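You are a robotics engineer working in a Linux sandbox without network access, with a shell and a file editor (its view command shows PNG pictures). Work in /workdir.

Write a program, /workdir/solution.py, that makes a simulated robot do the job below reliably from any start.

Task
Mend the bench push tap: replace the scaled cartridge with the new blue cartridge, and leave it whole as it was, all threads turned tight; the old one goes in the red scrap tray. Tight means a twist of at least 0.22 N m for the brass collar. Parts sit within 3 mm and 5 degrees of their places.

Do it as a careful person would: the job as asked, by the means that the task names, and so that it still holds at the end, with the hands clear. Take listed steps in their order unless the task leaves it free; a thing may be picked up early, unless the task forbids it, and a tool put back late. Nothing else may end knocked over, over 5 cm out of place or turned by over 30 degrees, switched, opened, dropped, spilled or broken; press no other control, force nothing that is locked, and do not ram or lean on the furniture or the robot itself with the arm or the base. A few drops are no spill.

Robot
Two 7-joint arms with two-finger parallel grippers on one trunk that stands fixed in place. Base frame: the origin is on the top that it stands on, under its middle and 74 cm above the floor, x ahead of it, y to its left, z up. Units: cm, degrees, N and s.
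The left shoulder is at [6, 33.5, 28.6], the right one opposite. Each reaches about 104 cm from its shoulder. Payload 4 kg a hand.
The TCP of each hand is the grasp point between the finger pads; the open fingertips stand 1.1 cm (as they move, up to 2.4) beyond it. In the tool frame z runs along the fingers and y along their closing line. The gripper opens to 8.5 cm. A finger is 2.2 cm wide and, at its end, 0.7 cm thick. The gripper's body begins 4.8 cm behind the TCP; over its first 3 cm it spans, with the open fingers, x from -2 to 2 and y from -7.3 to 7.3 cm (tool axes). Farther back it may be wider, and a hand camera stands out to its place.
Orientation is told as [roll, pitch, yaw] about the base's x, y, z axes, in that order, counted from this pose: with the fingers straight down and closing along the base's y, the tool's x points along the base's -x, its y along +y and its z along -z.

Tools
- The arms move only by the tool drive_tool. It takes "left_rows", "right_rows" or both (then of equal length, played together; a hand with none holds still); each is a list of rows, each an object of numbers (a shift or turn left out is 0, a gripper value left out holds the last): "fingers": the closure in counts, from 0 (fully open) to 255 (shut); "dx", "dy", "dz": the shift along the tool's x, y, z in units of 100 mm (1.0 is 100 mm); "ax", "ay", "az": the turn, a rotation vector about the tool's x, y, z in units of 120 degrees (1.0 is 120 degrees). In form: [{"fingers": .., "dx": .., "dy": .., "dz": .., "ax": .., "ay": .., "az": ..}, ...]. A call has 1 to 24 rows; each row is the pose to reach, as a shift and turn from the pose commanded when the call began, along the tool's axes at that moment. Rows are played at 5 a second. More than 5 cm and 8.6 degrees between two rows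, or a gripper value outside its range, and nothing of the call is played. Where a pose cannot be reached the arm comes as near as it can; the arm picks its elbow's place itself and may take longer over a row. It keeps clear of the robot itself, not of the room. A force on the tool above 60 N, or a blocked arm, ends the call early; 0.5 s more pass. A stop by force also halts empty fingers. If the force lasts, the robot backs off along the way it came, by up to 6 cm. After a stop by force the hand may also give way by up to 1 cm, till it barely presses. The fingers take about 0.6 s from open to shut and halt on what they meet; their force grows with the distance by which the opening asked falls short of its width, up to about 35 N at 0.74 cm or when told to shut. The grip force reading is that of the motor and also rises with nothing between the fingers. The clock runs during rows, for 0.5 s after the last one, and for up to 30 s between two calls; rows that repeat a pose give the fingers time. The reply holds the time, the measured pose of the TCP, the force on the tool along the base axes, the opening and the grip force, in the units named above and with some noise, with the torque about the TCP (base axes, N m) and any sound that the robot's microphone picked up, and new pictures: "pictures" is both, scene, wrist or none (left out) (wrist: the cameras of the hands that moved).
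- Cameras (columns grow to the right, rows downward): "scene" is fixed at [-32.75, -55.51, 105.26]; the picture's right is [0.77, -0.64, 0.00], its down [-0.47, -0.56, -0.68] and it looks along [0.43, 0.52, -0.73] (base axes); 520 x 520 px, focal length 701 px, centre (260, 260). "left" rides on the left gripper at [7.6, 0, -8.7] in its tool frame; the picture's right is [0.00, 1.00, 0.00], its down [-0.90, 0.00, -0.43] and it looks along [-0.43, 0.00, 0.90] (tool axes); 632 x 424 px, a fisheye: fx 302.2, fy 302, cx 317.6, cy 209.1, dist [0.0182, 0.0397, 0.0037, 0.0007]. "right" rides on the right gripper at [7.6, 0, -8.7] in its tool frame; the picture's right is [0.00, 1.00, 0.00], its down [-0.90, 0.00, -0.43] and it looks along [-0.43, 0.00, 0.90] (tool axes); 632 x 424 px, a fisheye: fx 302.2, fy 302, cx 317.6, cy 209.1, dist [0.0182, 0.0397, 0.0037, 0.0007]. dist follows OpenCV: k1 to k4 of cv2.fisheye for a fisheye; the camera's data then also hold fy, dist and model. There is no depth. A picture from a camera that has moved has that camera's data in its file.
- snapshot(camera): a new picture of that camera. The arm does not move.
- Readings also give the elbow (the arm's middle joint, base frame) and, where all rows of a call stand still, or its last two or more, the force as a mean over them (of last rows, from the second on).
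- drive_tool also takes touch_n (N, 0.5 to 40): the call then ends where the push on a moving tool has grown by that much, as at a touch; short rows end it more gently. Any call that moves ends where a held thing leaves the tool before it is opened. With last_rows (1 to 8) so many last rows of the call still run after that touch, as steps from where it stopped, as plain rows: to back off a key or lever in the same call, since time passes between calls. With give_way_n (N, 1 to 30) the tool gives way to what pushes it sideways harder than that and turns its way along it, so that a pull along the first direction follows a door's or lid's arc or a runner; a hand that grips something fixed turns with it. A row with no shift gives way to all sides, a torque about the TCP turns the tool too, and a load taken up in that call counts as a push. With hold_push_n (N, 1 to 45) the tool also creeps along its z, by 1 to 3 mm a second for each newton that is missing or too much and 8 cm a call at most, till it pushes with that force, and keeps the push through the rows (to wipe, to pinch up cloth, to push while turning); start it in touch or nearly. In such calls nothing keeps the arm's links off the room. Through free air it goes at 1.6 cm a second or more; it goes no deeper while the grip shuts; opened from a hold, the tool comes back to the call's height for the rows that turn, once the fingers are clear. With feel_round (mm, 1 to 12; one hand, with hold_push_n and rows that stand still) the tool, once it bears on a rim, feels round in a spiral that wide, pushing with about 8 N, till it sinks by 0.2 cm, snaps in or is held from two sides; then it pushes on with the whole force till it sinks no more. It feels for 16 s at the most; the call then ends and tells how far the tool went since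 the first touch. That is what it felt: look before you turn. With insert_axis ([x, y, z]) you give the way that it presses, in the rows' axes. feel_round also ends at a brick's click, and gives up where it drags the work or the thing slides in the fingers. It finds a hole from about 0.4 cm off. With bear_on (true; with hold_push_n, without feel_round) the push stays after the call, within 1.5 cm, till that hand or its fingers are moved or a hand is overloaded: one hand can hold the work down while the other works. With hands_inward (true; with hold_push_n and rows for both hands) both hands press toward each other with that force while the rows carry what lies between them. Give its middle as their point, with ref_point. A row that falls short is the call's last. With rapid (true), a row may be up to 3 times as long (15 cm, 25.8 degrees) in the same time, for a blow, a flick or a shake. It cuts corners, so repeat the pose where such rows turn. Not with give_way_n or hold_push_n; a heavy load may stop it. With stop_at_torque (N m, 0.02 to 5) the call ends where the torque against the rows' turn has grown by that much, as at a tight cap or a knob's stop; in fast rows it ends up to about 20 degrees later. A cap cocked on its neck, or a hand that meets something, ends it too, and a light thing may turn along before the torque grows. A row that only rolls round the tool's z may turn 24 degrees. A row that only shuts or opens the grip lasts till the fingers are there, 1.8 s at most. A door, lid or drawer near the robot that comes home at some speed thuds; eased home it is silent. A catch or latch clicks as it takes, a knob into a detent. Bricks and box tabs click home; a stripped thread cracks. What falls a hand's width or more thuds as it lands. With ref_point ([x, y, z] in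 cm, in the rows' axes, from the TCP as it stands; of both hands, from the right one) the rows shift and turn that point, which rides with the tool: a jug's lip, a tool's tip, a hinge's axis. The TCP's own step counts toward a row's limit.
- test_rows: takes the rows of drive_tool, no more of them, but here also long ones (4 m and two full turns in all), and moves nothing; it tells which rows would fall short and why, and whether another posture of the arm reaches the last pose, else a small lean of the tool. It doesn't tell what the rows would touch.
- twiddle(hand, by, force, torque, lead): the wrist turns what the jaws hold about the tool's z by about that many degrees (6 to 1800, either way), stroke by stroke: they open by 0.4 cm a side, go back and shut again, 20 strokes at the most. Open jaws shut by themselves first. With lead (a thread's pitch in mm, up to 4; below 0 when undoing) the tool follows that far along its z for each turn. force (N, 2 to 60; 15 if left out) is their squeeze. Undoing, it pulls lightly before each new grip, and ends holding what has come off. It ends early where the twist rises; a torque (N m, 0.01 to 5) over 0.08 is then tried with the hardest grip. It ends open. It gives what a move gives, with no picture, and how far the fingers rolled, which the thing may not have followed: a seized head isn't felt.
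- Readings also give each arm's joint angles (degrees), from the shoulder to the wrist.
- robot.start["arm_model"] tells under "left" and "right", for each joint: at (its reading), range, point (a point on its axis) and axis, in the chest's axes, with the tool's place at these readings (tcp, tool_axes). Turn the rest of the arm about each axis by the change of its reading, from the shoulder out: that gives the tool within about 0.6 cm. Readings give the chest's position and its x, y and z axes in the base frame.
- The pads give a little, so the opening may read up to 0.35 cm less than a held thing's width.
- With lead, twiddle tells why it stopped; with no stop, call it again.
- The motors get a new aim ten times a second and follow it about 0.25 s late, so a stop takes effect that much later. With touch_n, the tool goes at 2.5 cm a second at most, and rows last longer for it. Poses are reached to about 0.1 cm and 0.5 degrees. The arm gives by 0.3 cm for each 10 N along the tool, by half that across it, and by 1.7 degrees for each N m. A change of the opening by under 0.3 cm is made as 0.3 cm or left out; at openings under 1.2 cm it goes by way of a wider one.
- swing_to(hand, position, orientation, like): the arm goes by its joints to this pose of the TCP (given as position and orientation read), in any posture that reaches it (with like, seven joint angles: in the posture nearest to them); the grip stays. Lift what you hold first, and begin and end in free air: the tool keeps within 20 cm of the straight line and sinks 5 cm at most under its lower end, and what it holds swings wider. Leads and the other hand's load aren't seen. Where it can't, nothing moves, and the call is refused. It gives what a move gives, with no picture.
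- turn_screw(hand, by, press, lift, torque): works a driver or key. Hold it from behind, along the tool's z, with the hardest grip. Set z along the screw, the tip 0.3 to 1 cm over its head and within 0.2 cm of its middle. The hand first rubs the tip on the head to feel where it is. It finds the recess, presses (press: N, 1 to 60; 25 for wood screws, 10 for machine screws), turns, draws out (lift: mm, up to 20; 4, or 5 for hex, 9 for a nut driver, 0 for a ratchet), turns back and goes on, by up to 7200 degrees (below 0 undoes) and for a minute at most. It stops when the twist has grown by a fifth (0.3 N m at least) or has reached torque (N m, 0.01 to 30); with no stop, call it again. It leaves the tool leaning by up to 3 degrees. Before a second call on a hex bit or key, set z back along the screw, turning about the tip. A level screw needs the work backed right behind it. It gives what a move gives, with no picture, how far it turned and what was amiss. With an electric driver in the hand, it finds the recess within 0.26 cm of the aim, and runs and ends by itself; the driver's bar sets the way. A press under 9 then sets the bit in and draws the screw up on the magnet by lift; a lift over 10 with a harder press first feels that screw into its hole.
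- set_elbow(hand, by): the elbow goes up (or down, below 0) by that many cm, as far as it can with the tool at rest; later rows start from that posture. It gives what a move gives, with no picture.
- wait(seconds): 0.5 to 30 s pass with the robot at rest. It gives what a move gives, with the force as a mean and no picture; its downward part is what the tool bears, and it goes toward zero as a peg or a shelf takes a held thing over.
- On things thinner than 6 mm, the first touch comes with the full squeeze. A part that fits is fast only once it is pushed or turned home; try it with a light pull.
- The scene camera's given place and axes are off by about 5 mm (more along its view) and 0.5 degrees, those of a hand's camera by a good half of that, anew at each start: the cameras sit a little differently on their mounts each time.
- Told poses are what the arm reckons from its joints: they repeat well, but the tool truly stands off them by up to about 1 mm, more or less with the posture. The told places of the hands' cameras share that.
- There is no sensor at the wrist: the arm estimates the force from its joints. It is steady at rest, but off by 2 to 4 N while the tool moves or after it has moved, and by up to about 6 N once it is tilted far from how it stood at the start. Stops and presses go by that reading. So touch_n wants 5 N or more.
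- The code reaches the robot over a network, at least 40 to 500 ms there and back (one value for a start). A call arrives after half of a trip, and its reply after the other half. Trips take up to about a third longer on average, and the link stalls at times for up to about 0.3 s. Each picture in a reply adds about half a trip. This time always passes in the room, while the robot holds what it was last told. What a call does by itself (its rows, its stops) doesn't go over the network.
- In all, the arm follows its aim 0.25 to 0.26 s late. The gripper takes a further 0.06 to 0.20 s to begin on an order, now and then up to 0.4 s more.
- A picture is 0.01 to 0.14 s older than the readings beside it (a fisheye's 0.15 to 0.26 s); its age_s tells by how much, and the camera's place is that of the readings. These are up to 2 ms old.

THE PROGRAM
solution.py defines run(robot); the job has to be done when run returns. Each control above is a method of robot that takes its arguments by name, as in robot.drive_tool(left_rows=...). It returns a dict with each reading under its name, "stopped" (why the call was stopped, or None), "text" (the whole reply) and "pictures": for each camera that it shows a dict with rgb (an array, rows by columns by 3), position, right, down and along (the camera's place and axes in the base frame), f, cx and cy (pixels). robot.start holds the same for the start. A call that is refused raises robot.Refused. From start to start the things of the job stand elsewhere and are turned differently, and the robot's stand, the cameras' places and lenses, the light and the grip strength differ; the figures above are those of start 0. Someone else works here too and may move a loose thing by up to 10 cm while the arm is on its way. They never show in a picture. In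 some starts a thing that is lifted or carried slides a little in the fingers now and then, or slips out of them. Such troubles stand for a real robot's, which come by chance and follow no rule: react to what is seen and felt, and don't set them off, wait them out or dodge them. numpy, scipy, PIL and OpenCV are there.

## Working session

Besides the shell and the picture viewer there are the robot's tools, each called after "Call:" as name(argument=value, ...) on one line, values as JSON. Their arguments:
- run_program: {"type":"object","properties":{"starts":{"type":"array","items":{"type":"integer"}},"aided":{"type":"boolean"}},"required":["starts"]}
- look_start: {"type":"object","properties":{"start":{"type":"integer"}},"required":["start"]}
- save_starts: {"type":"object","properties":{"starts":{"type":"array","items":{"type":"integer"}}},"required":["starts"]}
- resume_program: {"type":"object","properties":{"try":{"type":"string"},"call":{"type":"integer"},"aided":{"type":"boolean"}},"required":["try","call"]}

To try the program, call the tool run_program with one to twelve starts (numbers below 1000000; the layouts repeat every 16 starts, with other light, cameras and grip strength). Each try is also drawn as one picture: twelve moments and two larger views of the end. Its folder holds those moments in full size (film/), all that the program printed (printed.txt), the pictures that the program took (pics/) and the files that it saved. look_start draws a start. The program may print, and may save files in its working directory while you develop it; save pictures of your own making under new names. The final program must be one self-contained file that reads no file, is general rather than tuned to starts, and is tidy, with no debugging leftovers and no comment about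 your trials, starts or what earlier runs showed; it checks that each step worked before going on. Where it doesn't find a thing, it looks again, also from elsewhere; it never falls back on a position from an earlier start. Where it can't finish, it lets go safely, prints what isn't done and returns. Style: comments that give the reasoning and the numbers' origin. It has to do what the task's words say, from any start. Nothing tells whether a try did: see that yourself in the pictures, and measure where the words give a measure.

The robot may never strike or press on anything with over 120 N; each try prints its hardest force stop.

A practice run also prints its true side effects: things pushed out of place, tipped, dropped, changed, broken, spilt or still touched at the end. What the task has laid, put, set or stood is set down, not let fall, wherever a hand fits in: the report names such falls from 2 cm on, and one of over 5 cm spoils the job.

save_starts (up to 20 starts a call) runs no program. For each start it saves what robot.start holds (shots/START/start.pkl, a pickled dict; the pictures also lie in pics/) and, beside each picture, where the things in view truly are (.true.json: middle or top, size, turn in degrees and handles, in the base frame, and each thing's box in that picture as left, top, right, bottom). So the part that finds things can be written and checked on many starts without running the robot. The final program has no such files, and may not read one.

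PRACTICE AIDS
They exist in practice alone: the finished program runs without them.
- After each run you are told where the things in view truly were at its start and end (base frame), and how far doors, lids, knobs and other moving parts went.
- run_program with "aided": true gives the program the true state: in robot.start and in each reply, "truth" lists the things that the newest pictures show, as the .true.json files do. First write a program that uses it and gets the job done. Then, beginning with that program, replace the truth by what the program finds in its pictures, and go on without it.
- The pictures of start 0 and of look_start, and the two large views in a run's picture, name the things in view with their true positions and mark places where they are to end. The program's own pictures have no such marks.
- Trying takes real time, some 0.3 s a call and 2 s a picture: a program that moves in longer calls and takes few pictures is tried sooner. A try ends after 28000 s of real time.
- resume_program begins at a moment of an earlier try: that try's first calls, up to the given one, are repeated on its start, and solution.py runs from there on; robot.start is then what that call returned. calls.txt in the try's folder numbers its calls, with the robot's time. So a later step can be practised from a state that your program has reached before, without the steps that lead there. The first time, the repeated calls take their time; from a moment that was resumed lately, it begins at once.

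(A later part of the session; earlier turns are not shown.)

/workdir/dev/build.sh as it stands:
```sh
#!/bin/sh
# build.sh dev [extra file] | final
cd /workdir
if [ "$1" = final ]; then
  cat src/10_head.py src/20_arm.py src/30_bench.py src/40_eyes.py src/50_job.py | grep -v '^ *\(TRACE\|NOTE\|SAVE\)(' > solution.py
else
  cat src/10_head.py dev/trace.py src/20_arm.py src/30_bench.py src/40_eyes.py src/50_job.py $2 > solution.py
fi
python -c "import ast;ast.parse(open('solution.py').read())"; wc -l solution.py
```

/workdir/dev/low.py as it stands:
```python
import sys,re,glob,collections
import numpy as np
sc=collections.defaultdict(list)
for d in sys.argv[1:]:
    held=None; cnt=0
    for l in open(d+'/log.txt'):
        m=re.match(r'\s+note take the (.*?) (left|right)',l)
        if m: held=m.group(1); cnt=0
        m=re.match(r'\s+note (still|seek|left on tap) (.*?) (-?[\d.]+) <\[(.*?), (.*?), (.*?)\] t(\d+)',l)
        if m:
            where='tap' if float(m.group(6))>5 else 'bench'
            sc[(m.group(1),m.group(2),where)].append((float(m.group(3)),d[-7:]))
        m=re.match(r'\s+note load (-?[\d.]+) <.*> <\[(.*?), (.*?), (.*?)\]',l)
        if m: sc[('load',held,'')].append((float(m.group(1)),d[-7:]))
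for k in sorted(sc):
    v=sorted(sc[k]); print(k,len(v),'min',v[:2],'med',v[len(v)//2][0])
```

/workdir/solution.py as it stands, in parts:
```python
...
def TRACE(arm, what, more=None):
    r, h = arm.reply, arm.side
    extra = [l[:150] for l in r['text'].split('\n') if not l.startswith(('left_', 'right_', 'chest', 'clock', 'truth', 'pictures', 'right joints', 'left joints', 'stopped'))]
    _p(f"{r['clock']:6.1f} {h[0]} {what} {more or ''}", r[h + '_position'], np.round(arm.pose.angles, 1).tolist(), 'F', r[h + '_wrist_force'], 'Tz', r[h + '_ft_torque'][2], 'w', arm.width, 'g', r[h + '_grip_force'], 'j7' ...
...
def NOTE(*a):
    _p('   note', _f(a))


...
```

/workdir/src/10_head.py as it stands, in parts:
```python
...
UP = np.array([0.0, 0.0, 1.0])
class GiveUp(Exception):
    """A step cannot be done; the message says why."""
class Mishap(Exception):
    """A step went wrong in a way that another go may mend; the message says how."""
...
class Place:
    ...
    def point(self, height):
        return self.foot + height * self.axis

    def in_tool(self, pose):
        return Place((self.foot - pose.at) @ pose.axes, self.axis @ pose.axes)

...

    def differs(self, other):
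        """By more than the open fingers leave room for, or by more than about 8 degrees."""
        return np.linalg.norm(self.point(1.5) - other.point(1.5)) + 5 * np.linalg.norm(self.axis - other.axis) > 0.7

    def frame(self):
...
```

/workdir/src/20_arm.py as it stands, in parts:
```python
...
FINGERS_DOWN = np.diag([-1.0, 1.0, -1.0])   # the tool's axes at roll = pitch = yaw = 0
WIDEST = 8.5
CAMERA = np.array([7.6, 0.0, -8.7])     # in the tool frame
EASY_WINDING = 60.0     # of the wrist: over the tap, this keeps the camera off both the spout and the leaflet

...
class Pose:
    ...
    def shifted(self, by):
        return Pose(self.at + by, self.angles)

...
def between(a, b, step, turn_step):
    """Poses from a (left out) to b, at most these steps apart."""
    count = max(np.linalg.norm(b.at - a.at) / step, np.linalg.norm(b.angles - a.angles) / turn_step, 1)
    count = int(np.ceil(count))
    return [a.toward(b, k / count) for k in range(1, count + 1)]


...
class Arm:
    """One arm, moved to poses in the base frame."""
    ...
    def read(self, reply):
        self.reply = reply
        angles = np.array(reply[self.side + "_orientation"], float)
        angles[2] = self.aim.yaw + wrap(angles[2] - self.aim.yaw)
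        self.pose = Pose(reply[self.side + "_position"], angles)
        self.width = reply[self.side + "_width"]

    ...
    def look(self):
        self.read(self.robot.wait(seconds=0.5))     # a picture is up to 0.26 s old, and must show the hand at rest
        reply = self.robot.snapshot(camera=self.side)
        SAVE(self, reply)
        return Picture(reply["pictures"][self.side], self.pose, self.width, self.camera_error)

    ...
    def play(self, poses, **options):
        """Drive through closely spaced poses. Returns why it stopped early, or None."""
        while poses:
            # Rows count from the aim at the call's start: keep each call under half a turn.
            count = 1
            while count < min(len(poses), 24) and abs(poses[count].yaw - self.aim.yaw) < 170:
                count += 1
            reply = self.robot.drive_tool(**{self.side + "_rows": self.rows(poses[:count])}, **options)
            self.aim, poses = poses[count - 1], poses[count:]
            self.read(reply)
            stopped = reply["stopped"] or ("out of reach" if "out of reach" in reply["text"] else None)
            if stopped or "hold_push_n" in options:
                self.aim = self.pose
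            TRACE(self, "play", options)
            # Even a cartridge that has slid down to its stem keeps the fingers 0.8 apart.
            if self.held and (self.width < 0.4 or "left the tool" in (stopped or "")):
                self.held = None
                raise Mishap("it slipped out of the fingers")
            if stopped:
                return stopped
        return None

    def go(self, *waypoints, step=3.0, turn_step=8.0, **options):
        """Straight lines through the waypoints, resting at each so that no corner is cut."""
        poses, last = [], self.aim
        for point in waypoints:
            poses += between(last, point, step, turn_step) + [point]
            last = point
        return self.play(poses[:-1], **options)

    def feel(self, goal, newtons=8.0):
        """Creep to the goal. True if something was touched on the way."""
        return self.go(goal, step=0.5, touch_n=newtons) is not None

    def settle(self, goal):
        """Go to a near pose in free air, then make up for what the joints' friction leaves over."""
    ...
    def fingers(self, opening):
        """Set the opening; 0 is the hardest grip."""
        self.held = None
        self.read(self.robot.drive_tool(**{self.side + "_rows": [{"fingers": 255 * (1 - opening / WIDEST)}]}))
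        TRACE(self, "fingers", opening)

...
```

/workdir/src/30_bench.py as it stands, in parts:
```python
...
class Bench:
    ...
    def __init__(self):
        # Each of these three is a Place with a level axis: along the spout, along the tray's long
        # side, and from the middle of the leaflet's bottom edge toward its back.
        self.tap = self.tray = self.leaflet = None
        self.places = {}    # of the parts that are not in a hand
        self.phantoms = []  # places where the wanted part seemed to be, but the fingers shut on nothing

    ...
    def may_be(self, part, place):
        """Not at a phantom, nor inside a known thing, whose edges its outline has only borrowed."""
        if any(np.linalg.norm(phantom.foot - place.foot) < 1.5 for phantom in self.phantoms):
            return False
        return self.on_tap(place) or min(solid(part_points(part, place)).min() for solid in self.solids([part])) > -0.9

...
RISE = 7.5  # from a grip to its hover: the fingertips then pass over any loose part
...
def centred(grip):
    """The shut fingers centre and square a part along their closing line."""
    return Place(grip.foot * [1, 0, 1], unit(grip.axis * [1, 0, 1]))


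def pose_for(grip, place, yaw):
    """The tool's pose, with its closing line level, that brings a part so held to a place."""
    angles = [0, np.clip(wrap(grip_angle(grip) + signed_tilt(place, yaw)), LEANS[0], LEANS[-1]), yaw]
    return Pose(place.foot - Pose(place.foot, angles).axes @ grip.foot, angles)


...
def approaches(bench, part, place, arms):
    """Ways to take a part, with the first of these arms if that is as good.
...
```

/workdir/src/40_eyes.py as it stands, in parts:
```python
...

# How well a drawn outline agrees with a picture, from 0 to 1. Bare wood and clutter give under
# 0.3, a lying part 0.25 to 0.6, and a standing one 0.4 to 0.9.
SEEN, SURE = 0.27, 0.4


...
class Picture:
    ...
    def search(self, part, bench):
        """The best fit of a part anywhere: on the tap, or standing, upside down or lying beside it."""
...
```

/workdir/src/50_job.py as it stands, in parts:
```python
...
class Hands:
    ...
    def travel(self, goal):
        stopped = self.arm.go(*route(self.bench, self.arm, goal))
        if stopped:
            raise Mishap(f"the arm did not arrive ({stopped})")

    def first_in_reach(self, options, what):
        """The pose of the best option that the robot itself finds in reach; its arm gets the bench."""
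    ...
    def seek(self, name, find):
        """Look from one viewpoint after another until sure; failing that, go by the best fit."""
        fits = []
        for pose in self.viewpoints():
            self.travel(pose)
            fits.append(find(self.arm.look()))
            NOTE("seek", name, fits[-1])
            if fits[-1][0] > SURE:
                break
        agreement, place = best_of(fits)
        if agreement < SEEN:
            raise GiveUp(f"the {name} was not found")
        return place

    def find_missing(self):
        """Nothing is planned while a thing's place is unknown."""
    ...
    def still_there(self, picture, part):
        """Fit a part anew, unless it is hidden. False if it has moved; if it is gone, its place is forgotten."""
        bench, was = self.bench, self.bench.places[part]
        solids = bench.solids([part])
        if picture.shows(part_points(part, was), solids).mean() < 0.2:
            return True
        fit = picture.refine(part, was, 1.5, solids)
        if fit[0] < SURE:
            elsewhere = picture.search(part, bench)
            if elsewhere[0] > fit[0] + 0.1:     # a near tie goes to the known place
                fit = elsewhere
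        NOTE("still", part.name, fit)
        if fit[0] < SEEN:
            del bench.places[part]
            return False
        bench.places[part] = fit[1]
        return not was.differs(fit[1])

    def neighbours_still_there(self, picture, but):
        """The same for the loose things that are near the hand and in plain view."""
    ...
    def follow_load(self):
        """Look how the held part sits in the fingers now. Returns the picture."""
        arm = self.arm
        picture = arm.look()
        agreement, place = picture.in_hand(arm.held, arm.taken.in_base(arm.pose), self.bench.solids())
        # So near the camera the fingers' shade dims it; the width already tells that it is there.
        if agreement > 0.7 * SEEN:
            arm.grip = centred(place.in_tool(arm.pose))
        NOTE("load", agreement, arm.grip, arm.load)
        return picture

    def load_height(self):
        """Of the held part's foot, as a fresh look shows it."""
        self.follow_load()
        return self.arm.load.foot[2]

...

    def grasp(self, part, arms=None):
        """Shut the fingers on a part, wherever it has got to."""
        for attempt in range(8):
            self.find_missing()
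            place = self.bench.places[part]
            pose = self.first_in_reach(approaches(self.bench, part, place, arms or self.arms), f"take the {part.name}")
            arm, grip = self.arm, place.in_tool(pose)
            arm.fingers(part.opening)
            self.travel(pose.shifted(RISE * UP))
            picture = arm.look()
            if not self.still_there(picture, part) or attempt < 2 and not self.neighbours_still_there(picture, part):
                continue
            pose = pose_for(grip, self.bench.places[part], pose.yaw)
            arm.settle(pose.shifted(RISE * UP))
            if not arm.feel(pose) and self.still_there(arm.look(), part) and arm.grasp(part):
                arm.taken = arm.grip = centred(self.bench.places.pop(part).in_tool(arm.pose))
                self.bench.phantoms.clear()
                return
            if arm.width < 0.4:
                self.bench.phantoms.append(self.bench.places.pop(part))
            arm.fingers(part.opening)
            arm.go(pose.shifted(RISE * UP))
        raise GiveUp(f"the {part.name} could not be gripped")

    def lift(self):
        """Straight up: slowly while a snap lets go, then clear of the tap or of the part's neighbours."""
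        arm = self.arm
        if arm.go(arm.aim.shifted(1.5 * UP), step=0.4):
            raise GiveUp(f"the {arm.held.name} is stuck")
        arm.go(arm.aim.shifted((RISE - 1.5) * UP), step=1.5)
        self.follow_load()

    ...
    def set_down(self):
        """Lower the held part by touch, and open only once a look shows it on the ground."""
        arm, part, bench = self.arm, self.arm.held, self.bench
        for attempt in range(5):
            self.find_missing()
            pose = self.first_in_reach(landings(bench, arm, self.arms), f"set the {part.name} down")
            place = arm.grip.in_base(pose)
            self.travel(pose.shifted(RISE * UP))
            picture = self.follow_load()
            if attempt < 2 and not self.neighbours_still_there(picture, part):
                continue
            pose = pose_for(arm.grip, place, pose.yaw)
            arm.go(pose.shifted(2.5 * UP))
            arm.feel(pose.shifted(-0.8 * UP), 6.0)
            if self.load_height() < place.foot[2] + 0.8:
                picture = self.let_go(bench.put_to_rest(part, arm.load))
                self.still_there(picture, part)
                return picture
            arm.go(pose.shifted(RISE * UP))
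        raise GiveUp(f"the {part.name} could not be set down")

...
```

```bash
cd /workdir; python dev/low.py runs/022_start*; grep -h "crack" runs/022_*/log.txt | head -3; for d in runs/022_start*; do echo -n "$d: "; grep "note turned" $d/log.txt | grep True | awk '{printf $3" "}'; grep -A6 "note turned" $d/log.txt | grep "fingers  " | tail -1 | grep -o " g [0-9.]*"; done; grep -E "note" runs/022_start8/log.txt | grep -v "tray shows\|turned" | sed -n '36,200p' | cut -c9-120
```

```text
('left on tap', 'blue cartridge', 'tap') 12 min [(0.58, '_start3'), (0.59, 'start16')] med 0.66
('left on tap', 'brass collar', 'tap') 24 min [(0.63, 'start11'), (0.64, '_start8')] med 0.74
('left on tap', 'chrome cap', 'tap') 12 min [(0.66, '_start8'), (0.69, '_start3')] med 0.76
('load', 'blue cartridge', '') 37 min [(0.25, '_start3'), (0.29, '_start6')] med 0.57
('load', 'brass collar', '') 77 min [(0.32, 'start11'), (0.36, 'start13')] med 0.53
('load', 'chrome cap', '') 76 min [(0.11, '_start8'), (0.18, '_start8')] med 0.52
('load', 'scaled cartridge', '') 36 min [(0.21, 'start11'), (0.22, '_start9')] med 0.33
('seek', 'blue cartridge', 'bench') 18 min [(0.39, '_start3'), (0.41, '_start7')] med 0.51
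('seek', 'brass collar', 'bench') 6 min [(0.41, '_start4'), (0.44, '_start8')] med 0.58
('seek', 'chrome cap', 'bench') 5 min [(0.22, '_start8'), (0.24, '_start8')] med 0.26
('seek', 'chrome cap', 'tap') 3 min [(0.16, '_start8'), (0.17, '_start8')] med 0.17
('seek', 'red scrap tray', 'bench') 12 min [(0.77, '_start4'), (0.78, '_start3')] med 0.79
('seek', 'scaled cartridge', 'tap') 1 min [(0.62, 'start11')] med 0.62
('seek', 'tap', 'bench') 12 min [(0.67, '_start3'), (0.69, 'start13')] med 0.77
('still', 'blue cartridge', 'bench') 63 min [(0.26, '_start8'), (0.26, '_start8')] med 0.5
('still', 'brass collar', 'bench') 56 min [(0.44, 'start13'), (0.46, 'start13')] med 0.59
('still', 'brass collar', 'tap') 48 min [(0.34, '_start8'), (0.36, '_start9')] med 0.52
('still', 'chrome cap', 'bench') 82 min [(0.25, '_start8'), (0.27, '_start8')] med 0.8
('still', 'chrome cap', 'tap') 24 min [(0.43, 'start11'), (0.44, '_start5')] med 0.59
('still', 'scaled cartridge', 'bench') 13 min [(0.39, '_start8'), (0.39, '_start9')] med 0.45
('still', 'scaled cartridge', 'tap') 26 min [(0.38, '_start8'), (0.39, '_start5')] med 0.52
runs/022_start11: 1098.62  g 32.7
runs/022_start12: 1089.4  g 44.4
runs/022_start13: 1099.74  g 32.6
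runs/022_start16: 1084.05  g 29.3
runs/022_start17: 1070.46  g 41.2
runs/022_start3: 1081.58  g 38.4
runs/022_start4: 1101.47  g 24.5
runs/022_start5: 1081.62  g 30.8
runs/022_start6: 1079.54  g 29.9
runs/022_start7: 1079.79  g 35.0
runs/022_start8: 1084.96  g 39.4
runs/022_start9: 1098.56  g 30.6
take the blue cartridge left [8.7, -20.98, 6.57] [0.0, -20.0, -41.95]
still blue cartridge 0.52 <[8.96, -21.2, 0.0] t0 b0>
still chrome cap 0.77 <[16.89, -14.03, 0.0] t0 b0>
still blue cartridge 0.55 <[9.02, -21.26, 0.0] t0 b0>
load 0.61 <[1.6, 0.0, 6.43] t161 b-180> <[9.08, -21.3, 7.47] t1 b132>
MISHAP it slipped out of the fingers
seek blue cartridge 0.51 <[16.35, -6.59, 0.5] t0 b0>
take the blue cartridge left [16.28, -6.82, 6.99] [0.0, -10.0, 74.29]
still blue cartridge 0.4 <[16.25, -6.52, 0.5] t0 b0>
still chrome cap 0.8 <[16.89, -14.06, 0.0] t0 b0>
still brass collar 0.65 <[5.89, -11.96, 0.0] t0 b0>
still blue cartridge 0.26 <[16.25, -6.49, 0.5] t0 b0>
seek blue cartridge 0.5 <[16.32, -6.61, 0.5] t0 b0>
take the blue cartridge left [16.25, -6.84, 6.99] [0.0, -10.0, 74.25]
still blue cartridge 0.38 <[16.26, -6.52, 0.5] t0 b0>
still chrome cap 0.8 <[16.89, -14.03, 0.0] t0 b0>
still brass collar 0.66 <[5.93, -11.93, 0.0] t0 b0>
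still blue cartridge 0.26 <[16.26, -6.49, 0.5] t0 b0>
seek blue cartridge 0.52 <[16.32, -6.64, 0.5] t0 b0>
take the blue cartridge left [16.25, -6.87, 6.99] [0.0, -10.0, 74.24]
still blue cartridge 0.38 <[16.23, -6.55, 0.5] t0 b0>
still blue cartridge 0.26 <[16.26, -6.48, 0.5] t0 b0>
seek blue cartridge 0.51 <[16.29, -6.59, 0.5] t0 b0>
take the blue cartridge left [16.23, -6.82, 6.99] [0.0, -10.0, 74.22]
still blue cartridge 0.38 <[16.23, -6.52, 0.5] t0 b0>
still blue cartridge 0.27 <[16.26, -6.49, 0.5] t0 b0>
seek blue cartridge 0.52 <[16.29, -6.64, 0.5] t0 b0>
take the blue cartridge left [16.23, -6.87, 6.99] [0.0, -10.0, 74.2]
still blue cartridge 0.38 <[16.23, -6.55, 0.5] t0 b0>
still blue cartridge 0.27 <[16.26, -6.52, 0.5] t0 b0>
load 0.37 <[0.88, -0.0, 6.36] t170 b180> <[16.18, -6.55, 8.11] t0 b164>
load 0.62 <[0.89, 0.0, 6.41] t170 b-180> <[18.86, -0.99, 13.34] t0 b51>
load 0.29 <[0.9, 0.0, 6.47] t170 b180> <[19.02, -1.04, 7.27] t0 b141>
left on tap blue cartridge 0.68 <[18.96, -1.0, 7.26] t0 b0>
take the brass collar left [5.93, -11.93, 2.41] [0.0, 0.0, -15.26]
still brass collar 0.56 <[5.96, -11.99, 0.0] t0 b0>
still chrome cap 0.67 <[16.99, -14.09, 0.0] t0 b0>
still brass collar 0.54 <[5.93, -11.96, 0.0] t0 b0>
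MISHAP it slipped out of the fingers
seek brass collar 0.44 <[5.47, -13.4, 0.0] t0 b0>
take the brass collar left [5.47, -13.4, 2.41] [0.0, 0.0, 29.19]
still brass collar 0.52 <[5.44, -13.34, 0.0] t0 b0>
still brass collar 0.5 <[5.44, -13.34, 0.0] t0 b0>
MISHAP it slipped out of the fingers
seek brass collar 0.53 <[6.35, -15.36, 0.0] t0 b0>
take the brass collar left [6.35, -15.36, 2.41] [0.0, 0.0, 30.26]
still brass collar 0.53 <[6.29, -15.3, 0.0] t0 b0>
still chrome cap 0.65 <[16.96, -14.06, 0.0] t0 b0>
still brass collar 0.52 <[6.25, -15.3, 0.0] t0 b0>
load 0.5 <[-0.04, -0.0, 2.36] t180 b-0> <[6.33, -15.3, 7.48] t0 b120>
load 0.56 <[-0.04, 0.0, 2.42] t180 b-0> <[18.96, -1.0, 16.07] t0 b-148>
load 0.61 <[-0.03, -0.0, 2.39] t180 b-180> <[19.03, -1.08, 10.08] t1 b61>
left on tap brass collar 0.74 <[18.96, -1.0, 10.14] t0 b0>
take the brass collar left [18.97, -1.0, 12.46] [0.0, 0.0, 50.4]
still brass collar 0.55 <[19.03, -0.97, 10.05] t0 b0>
still chrome cap 0.82 <[16.89, -14.06, 0.0] t0 b0>
still brass collar 0.5 <[19.0, -0.97, 10.05] t0 b0>
left on tap brass collar 0.64 <[18.97, -1.0, 9.69] t0 b90>
take the chrome cap left [16.89, -14.06, 3.55] [0.0, 0.0, 42.75]
still chrome cap 0.25 <[24.39, -13.35, 0.0] t0 b0>
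seek chrome cap 0.85 <[9.26, -19.59, 0.0] t0 b0>
take the chrome cap left [9.12, -19.47, 3.71] [0.0, -10.0, -41.63]
still chrome cap 0.82 <[9.17, -19.66, 0.0] t0 b0>
still chrome cap 0.71 <[9.23, -19.72, 0.0] t0 b0>
load 0.56 <[0.45, 0.0, 3.77] t169 b-180> <[9.17, -19.63, 7.37] t1 b-32>
MISHAP it slipped out of the fingers
seek chrome cap 0.23 <[19.33, -1.1, 9.31] t10 b165>
seek chrome cap 0.16 <[19.52, -0.01, 9.09] t27 b-119>
seek chrome cap 0.17 <[19.5, -2.2, 9.17] t31 b114>
seek chrome cap 0.29 <[-3.61, -21.51, 2.4] t90 b58>
seek chrome cap 0.24 <[-0.73, -19.14, 2.4] t90 b-154>
seek chrome cap 0.26 <[-3.63, -21.5, 2.4] t90 b59>
seek chrome cap 0.22 <[-3.99, -21.54, 2.4] t90 b55>
take the chrome cap left [-1.61, -18.32, 3.11] [0.0, 50.0, 57.95]
still chrome cap 0.31 <[-3.91, -21.88, 2.4] t90 b58>
still chrome cap 0.27 <[-3.97, -21.85, 2.4] t90 b56>
load 0.18 <[1.83, 0.0, 3.33] t140 b-180> <[-3.91, -21.88, 9.85] t90 b58>
set the chrome cap down left [16.28, -14.17, 3.73] [0.0, -40.0, 12.88]
load 0.22 <[1.65, 0.0, 3.07] t139 b180> <[16.98, -14.15, 7.85] t0 b-16>
load 0.11 <[1.65, 0.0, 3.07] t139 b180> <[17.04, -14.14, -0.03] t0 b-16>
still chrome cap 0.61 <[17.03, -14.08, 0.0] t0 b0>
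take the chrome cap left [17.03, -14.08, 3.55] [0.0, 0.0, 42.89]
still chrome cap 0.83 <[16.99, -14.05, 0.0] t0 b0>
still chrome cap 0.57 <[16.99, -14.05, 0.0] t0 b0>
load 0.52 <[0.01, -0.0, 3.59] t180 b0> <[16.93, -14.0, 7.45] t0 b-47>
load 0.6 <[0.06, 0.0, 3.62] t179 b-180> <[18.9, -1.05, 16.06] t1 b59>
load 0.56 <[0.08, 0.0, 3.56] t179 b180> <[19.05, -1.07, 9.51] t1 b74>
left on tap chrome cap 0.66 <[18.95, -1.0, 9.56] t0 b0>
```

View /workdir/runs/022_start8/film.png

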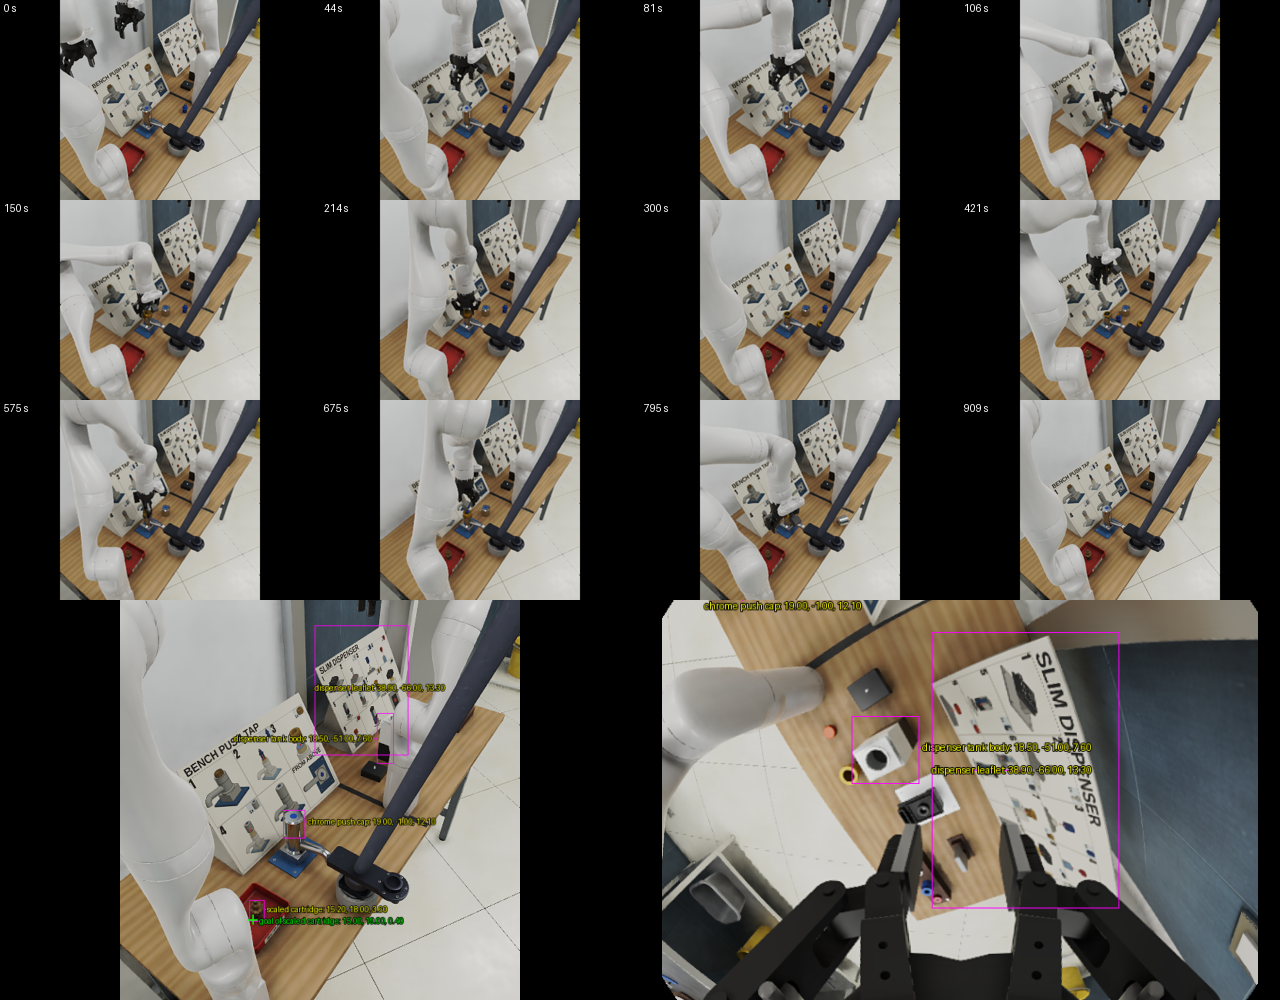

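```bash
cd /workdir; cat dev/vm.py; grep -n "shot\|note" runs/022_start8/log.txt | grep -A22 "seek chrome cap 0.23" | grep shot | cut -c1-40 | tr '\n' ' '; grep -B1 "seek chrome cap 0.23\|still blue cartridge 0.26\|still chrome cap 0.25" runs/022_start8/log.txt | grep shot | cut -c1-30
```

```text
import sys,pickle,numpy as np,cv2
from PIL import Image
def load(f): return pickle.load(open(f,'rb'))
def sheet(ims,cols,out='pics/m.png'):
    h=max(i.shape[0] for i in ims);w=max(i.shape[1] for i in ims)
    M=np.zeros((h*((len(ims)+cols-1)//cols),w*cols,3),np.uint8)
    for k,i in enumerate(ims): M[(k//cols)*h:(k//cols)*h+i.shape[0],(k%cols)*w:(k%cols)*w+i.shape[1]]=i
    Image.fromarray(M).save(out)
def label(im,t):
    im=np.ascontiguousarray(im); cv2.putText(im,t,(2,12),0,0.4,(255,0,255),1); return im
if __name__=='__main__':
    import argparse
    p=argparse.ArgumentParser();p.add_argument('files',nargs='+');p.add_argument('-c',type=int,default=3);p.add_argument('-s',type=float,default=1);p.add_argument('-k',default=None)
    a=p.parse_args(); ims=[]
    for f in a.files:
        v=load(f); im=v['pic']['rgb']
        if a.k: x0,y0,x1,y1=map(int,a.k.split(',')); im=im[y0:y1,x0:x1]
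        im=cv2.resize(im,None,fx=a.s,fy=a.s,interpolation=cv2.INTER_AREA if a.s<1 else cv2.INTER_CUBIC)
        ims.append(label(im,f[9:-4]+' '+v['tag']))
    sheet(ims,a.c)
471:   shot 80 seek {'blue': ([18.9, -1. 474:   shot 81 seek {'blue': ([18.9, -1. 477:   shot 82 seek {'blue': ([18.9, -1. 480:   shot 83 seek {'blue': ([18.9, -1. 484:   shot 84 seek {'blue': ([18.9, -1. 487:   shot 85 seek {'blue': ([18.9, -1. 493:   shot 86 grasp {'blue': ([18.9, -1 500:   shot 87 grasp {'blue': ([18.9, -1 505:   shot 88 follow_load {'blue': ([18 509:   shot 89 follow_load {'blue': ([18    shot 42 grasp {'blue': ([16
   shot 45 grasp {'blue': ([16
   shot 48 grasp {'blue': ([16
   shot 74 grasp {'blue': ([18
   shot 79 seek {'blue': ([18.
```

```bash
cd /workdir; python dev/vm.py runs/022_start8/v0{42,74,82,83,86,87}.pkl -c 2
```

```text
(no output)
```

View /workdir/pics/m.png

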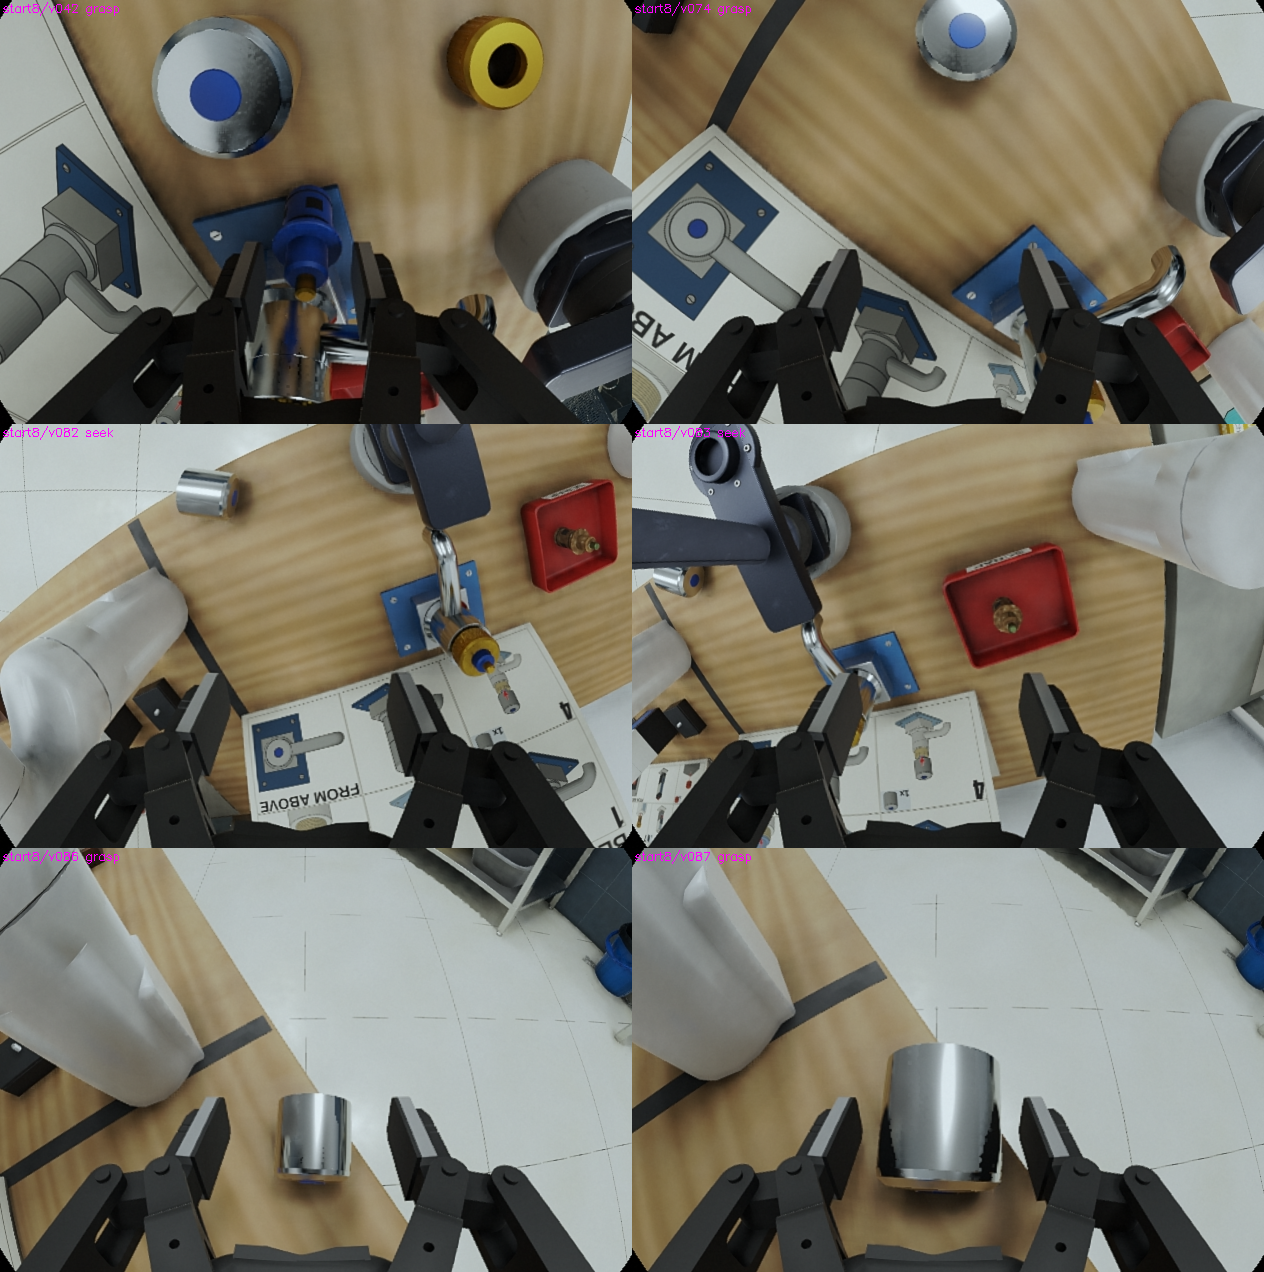

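```bash
cd /workdir; python - <<'E'
def sub(p,*pairs):
    s=open(p).read()
    for a,b in pairs:
        assert s.count(a)==1,(p,a,s.count(a))
        s=s.replace(a,b)
    open(p,'w').write(s)
sub('src/10_head.py',('''    def differs(self, other):
        """By more than the open fingers leave room for, or by more than about 8 degrees."""
        return np.linalg.norm(self.point(1.5) - other.point(1.5)) + 5 * np.linalg.norm(self.axis - other.axis) > 0.7
''','''    def differs(self, other, by=0.7):
        """The default is what the open fingers leave room for; a turn of 8 degrees counts as much."""
        return np.linalg.norm(self.point(1.5) - other.point(1.5)) + 5 * np.linalg.norm(self.axis - other.axis) > by
'''))
sub('src/30_bench.py',("if any(np.linalg.norm(phantom.foot - place.foot) < 1.5 for phantom in self.phantoms):","if not all(place.differs(phantom, by=2.0) for phantom in self.phantoms):"),
 ("# places where the wanted part seemed to be, but the fingers shut on nothing","# places where the wanted part seemed to be, and was not"))
sub('src/40_eyes.py',('''# How well a drawn outline agrees with a picture, from 0 to 1. Bare wood and clutter give under
# 0.3, a lying part 0.25 to 0.6, and a standing one 0.4 to 0.9.
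SEEN, SURE = 0.27, 0.4
''','''# How well a drawn outline agrees with a picture, from 0 to 1. Bare wood gives under 0.15 and
# clutter up to 0.35; a part gives 0.4 to 0.9, but from 0.2 in shade or against its own colour.
FAINT, SEEN, SURE = 0.18, 0.27, 0.4
'''))
sub('src/50_job.py',('''        if agreement < SEEN:
            raise GiveUp(f"the {name} was not found")''','''        if agreement < FAINT:
            raise GiveUp(f"the {name} was not found")'''),
('''            if elsewhere[0] > fit[0] + 0.1:     # a near tie goes to the known place
''','''            if elsewhere[0] > max(fit[0] + 0.1, SEEN):  # a near tie goes to the known place
'''),
('''        if fit[0] < SEEN:
            del bench''','''        if fit[0] < FAINT:
            del bench'''),
('''        # So near the camera the fingers' shade dims it; the width already tells that it is there.
        if agreement > 0.7 * SEEN:
''','''        if agreement > FAINT:
'''),
('''            if self.load_height() < place.foot[2] + 0.8:
''','''            # Each further go trusts the touch more: the part may have slid farther than the look tells.
            if self.load_height() < place.foot[2] + 0.8 + 0.5 * attempt:
'''))
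s=open('src/50_job.py').read()
a=s.index("    def grasp(self, part, arms=None):"); b=s.index("    def lift(self):")
s=s[:a]+'''    def grasp(self, part, arms=None):
        """Shut the fingers on a part, wherever it has got to."""
        bench = self.bench
        for attempt in range(8):
            self.find_missing()
            place = bench.places[part]
            pose = self.first_in_reach(approaches(bench, part, place, arms or self.arms), f"take the {part.name}")
            arm, grip = self.arm, place.in_tool(pose)
            arm.fingers(part.opening)
            self.travel(pose.shifted(RISE * UP))
            picture = arm.look()
            if self.still_there(picture, part) and (attempt >= 2 or self.neighbours_still_there(picture, part)):
                pose = pose_for(grip, bench.places[part], pose.yaw)
                arm.settle(pose.shifted(RISE * UP))
                if not arm.feel(pose) and self.still_there(arm.look(), part) and arm.grasp(part):
                    arm.taken = arm.grip = centred(bench.places.pop(part).in_tool(arm.pose))
                    bench.phantoms.clear()
                    return
                if arm.width < EMPTY:
                    del bench.places[part]
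                arm.fingers(part.opening)
                arm.go(pose.shifted(RISE * UP))
            if part not in bench.places:
                bench.phantoms.append(place)
        raise GiveUp(f"the {part.name} could not be gripped")

'''+s[b:]
open('src/50_job.py','w').write(s)
sub('src/20_arm.py',('''            # Even a cartridge that has slid down to its stem keeps the fingers 0.8 apart.
            if self.held and (self.width < 0.4 or''','''            if self.held and (self.width < EMPTY or'''),
('''WIDEST = 8.5
''','''WIDEST = 8.5
EMPTY = 0.4     # even a cartridge that has slid down to its stem keeps the fingers 0.8 apart
'''))
E
cat > dev/inject.py <<'E'


_RNG = [None, {}]
_rows0, _run0 = Arm.rows, run
_play0 = Arm.play
def _play(self, poses, **options):
    rng, done = _RNG
    far = len(poses) > 3 and np.linalg.norm(poses[-1].at - self.aim.at) > 5
    if self.held and not options and far and done.get(self.held.name, 0) < 2 and rng.random() < 0.2:
        done[self.held.name] = done.get(self.held.name, 0) + 1
        poses = poses[:24]
        k = int(rng.integers(1, len(poses)))
        rows = self.rows(poses[:k + 1] + [poses[min(k + 1, len(poses) - 1)]] * 4)[:24]
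        k = min(k, len(rows) - 5)
        rows[max(k - 1, 0)]["fingers"] = 255 * (1 - (self.held.grip_width + 0.35) / WIDEST)
        rows[k + 3]["fingers"] = 255
        NOTE("INJECT", self.held.name, poses[k].at)
        self.read(self.robot.drive_tool(**{self.side + "_rows": rows})); self.aim = self.pose
        self.read(self.robot.wait(seconds=0.7)); self.aim = self.pose
        TRACE(self, "inject")
        if abs(self.width - self.held.grip_width) > 0.3 and self.width < 0.4:
            self.held = None
            raise Mishap("injected drop")
        return _play0(self, between(self.aim, poses[-1], 3.0, 8.0))
    return _play0(self, poses, **options)
Arm.play = _play
def run(robot):
    _RNG[0] = np.random.default_rng(int(robot.start["pictures"]["scene"]["rgb"][::7, ::7].sum()))
    _run0(robot)
E
python - <<'E'
s=open('/workdir/dev/inject.py').read()
s=s.replace("        poses = poses[:24]\n        k = int(rng.integers(1, len(poses)))\n","        k = int(rng.integers(1, min(len(poses), 19)))\n")
s=s.replace("        return _play0(self, between(self.aim, poses[-1], 3.0, 8.0))","        return _play0(self, between(self.aim, poses[min(k + 1, len(poses) - 1)], 3.0, 8.0) + poses[k + 2:])")
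open('/workdir/dev/inject.py','w').write(s)
E
dev/build.sh final; cp solution.py /tmp/final1.py; awk 'length>120' solution.py | wc -l
```

```text
1318 solution.py
8
```

Call:
run_program(starts=[22])

```text
start 22: the program ran to its end; ended at 562 s after 335 calls; force stops 0; side effects: none; picture: runs/023_start22/film.png
truly, at the start (base frame, cm): blue cartridge middle [7.9, -6.6, 3.2], turned 40.0 degrees; chrome push cap middle [19.0, -1.0, 12.1], turned -90.0 degrees; scrap top [15.0, 19.0, 0.4], turned -87.0 degrees; push tap leaflet middle [38.7, -10.5, 13.3], turned -87.0 degrees; red scrap tray middle [15.0, 19.0, 1.6], turned -87.0 degrees
truly, at the end (base frame, cm): chrome push cap middle [19.0, -1.0, 12.1], turned -89.0 degrees; scaled cartridge middle [15.1, 17.8, 3.6], turned -77.0 degrees; scrap top [15.0, 19.0, 0.4], turned -87.0 degrees; dispenser tank body middle [18.5, -51.0, 7.6], turned -90.0 degrees; dispenser leaflet middle [38.9, -66.0, 13.3], turned -90.0 degrees
The tap is mended.
```

```bash
cd /workdir; dev/build.sh dev dev/inject.py; cat > dev/story.py <<'E'
import sys,re
for d in sys.argv[1:]:
    L=[l.strip() for l in open(d+'/log.txt')]; print('==',d); out=[]
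    for i,l in enumerate(L):
        if l.startswith('note MISHAP'):
            # truth of the next shots, and the seeks that follow
            j=i+1; seeks=[]; tr=''
            while j<len(L) and not L[j].startswith(('note take','note MISHAP')):
                if L[j].startswith('note seek'): seeks.append(L[j][10:])
                if L[j].startswith('shot'): last=L[j]; tr=tr+L[j]
                j+=1
            name=next((x for x in reversed(L[:i]) if x.startswith('note take')),'note take the ? ?').split()[3]
            m=re.findall(r"'%s': \((\[.*?\]), (\d+)\)"%name,tr)
            best=max(seeks,key=lambda s:float(re.search(r'(-?[\d.]+) (<|None)',s).group(1))) if seeks else ''
            k=j+1; n=1
            while k<len(L) and not L[k].startswith(('note load','note MISHAP')): n+=L[k].startswith('note take'); k+=1
            print('  ',l[12:34],'|',name,'true',m[-1] if m else None,'| views',len(seeks),best.split(' ',2)[-1],'| tries',n)
E
```

```text
1382 solution.py
```

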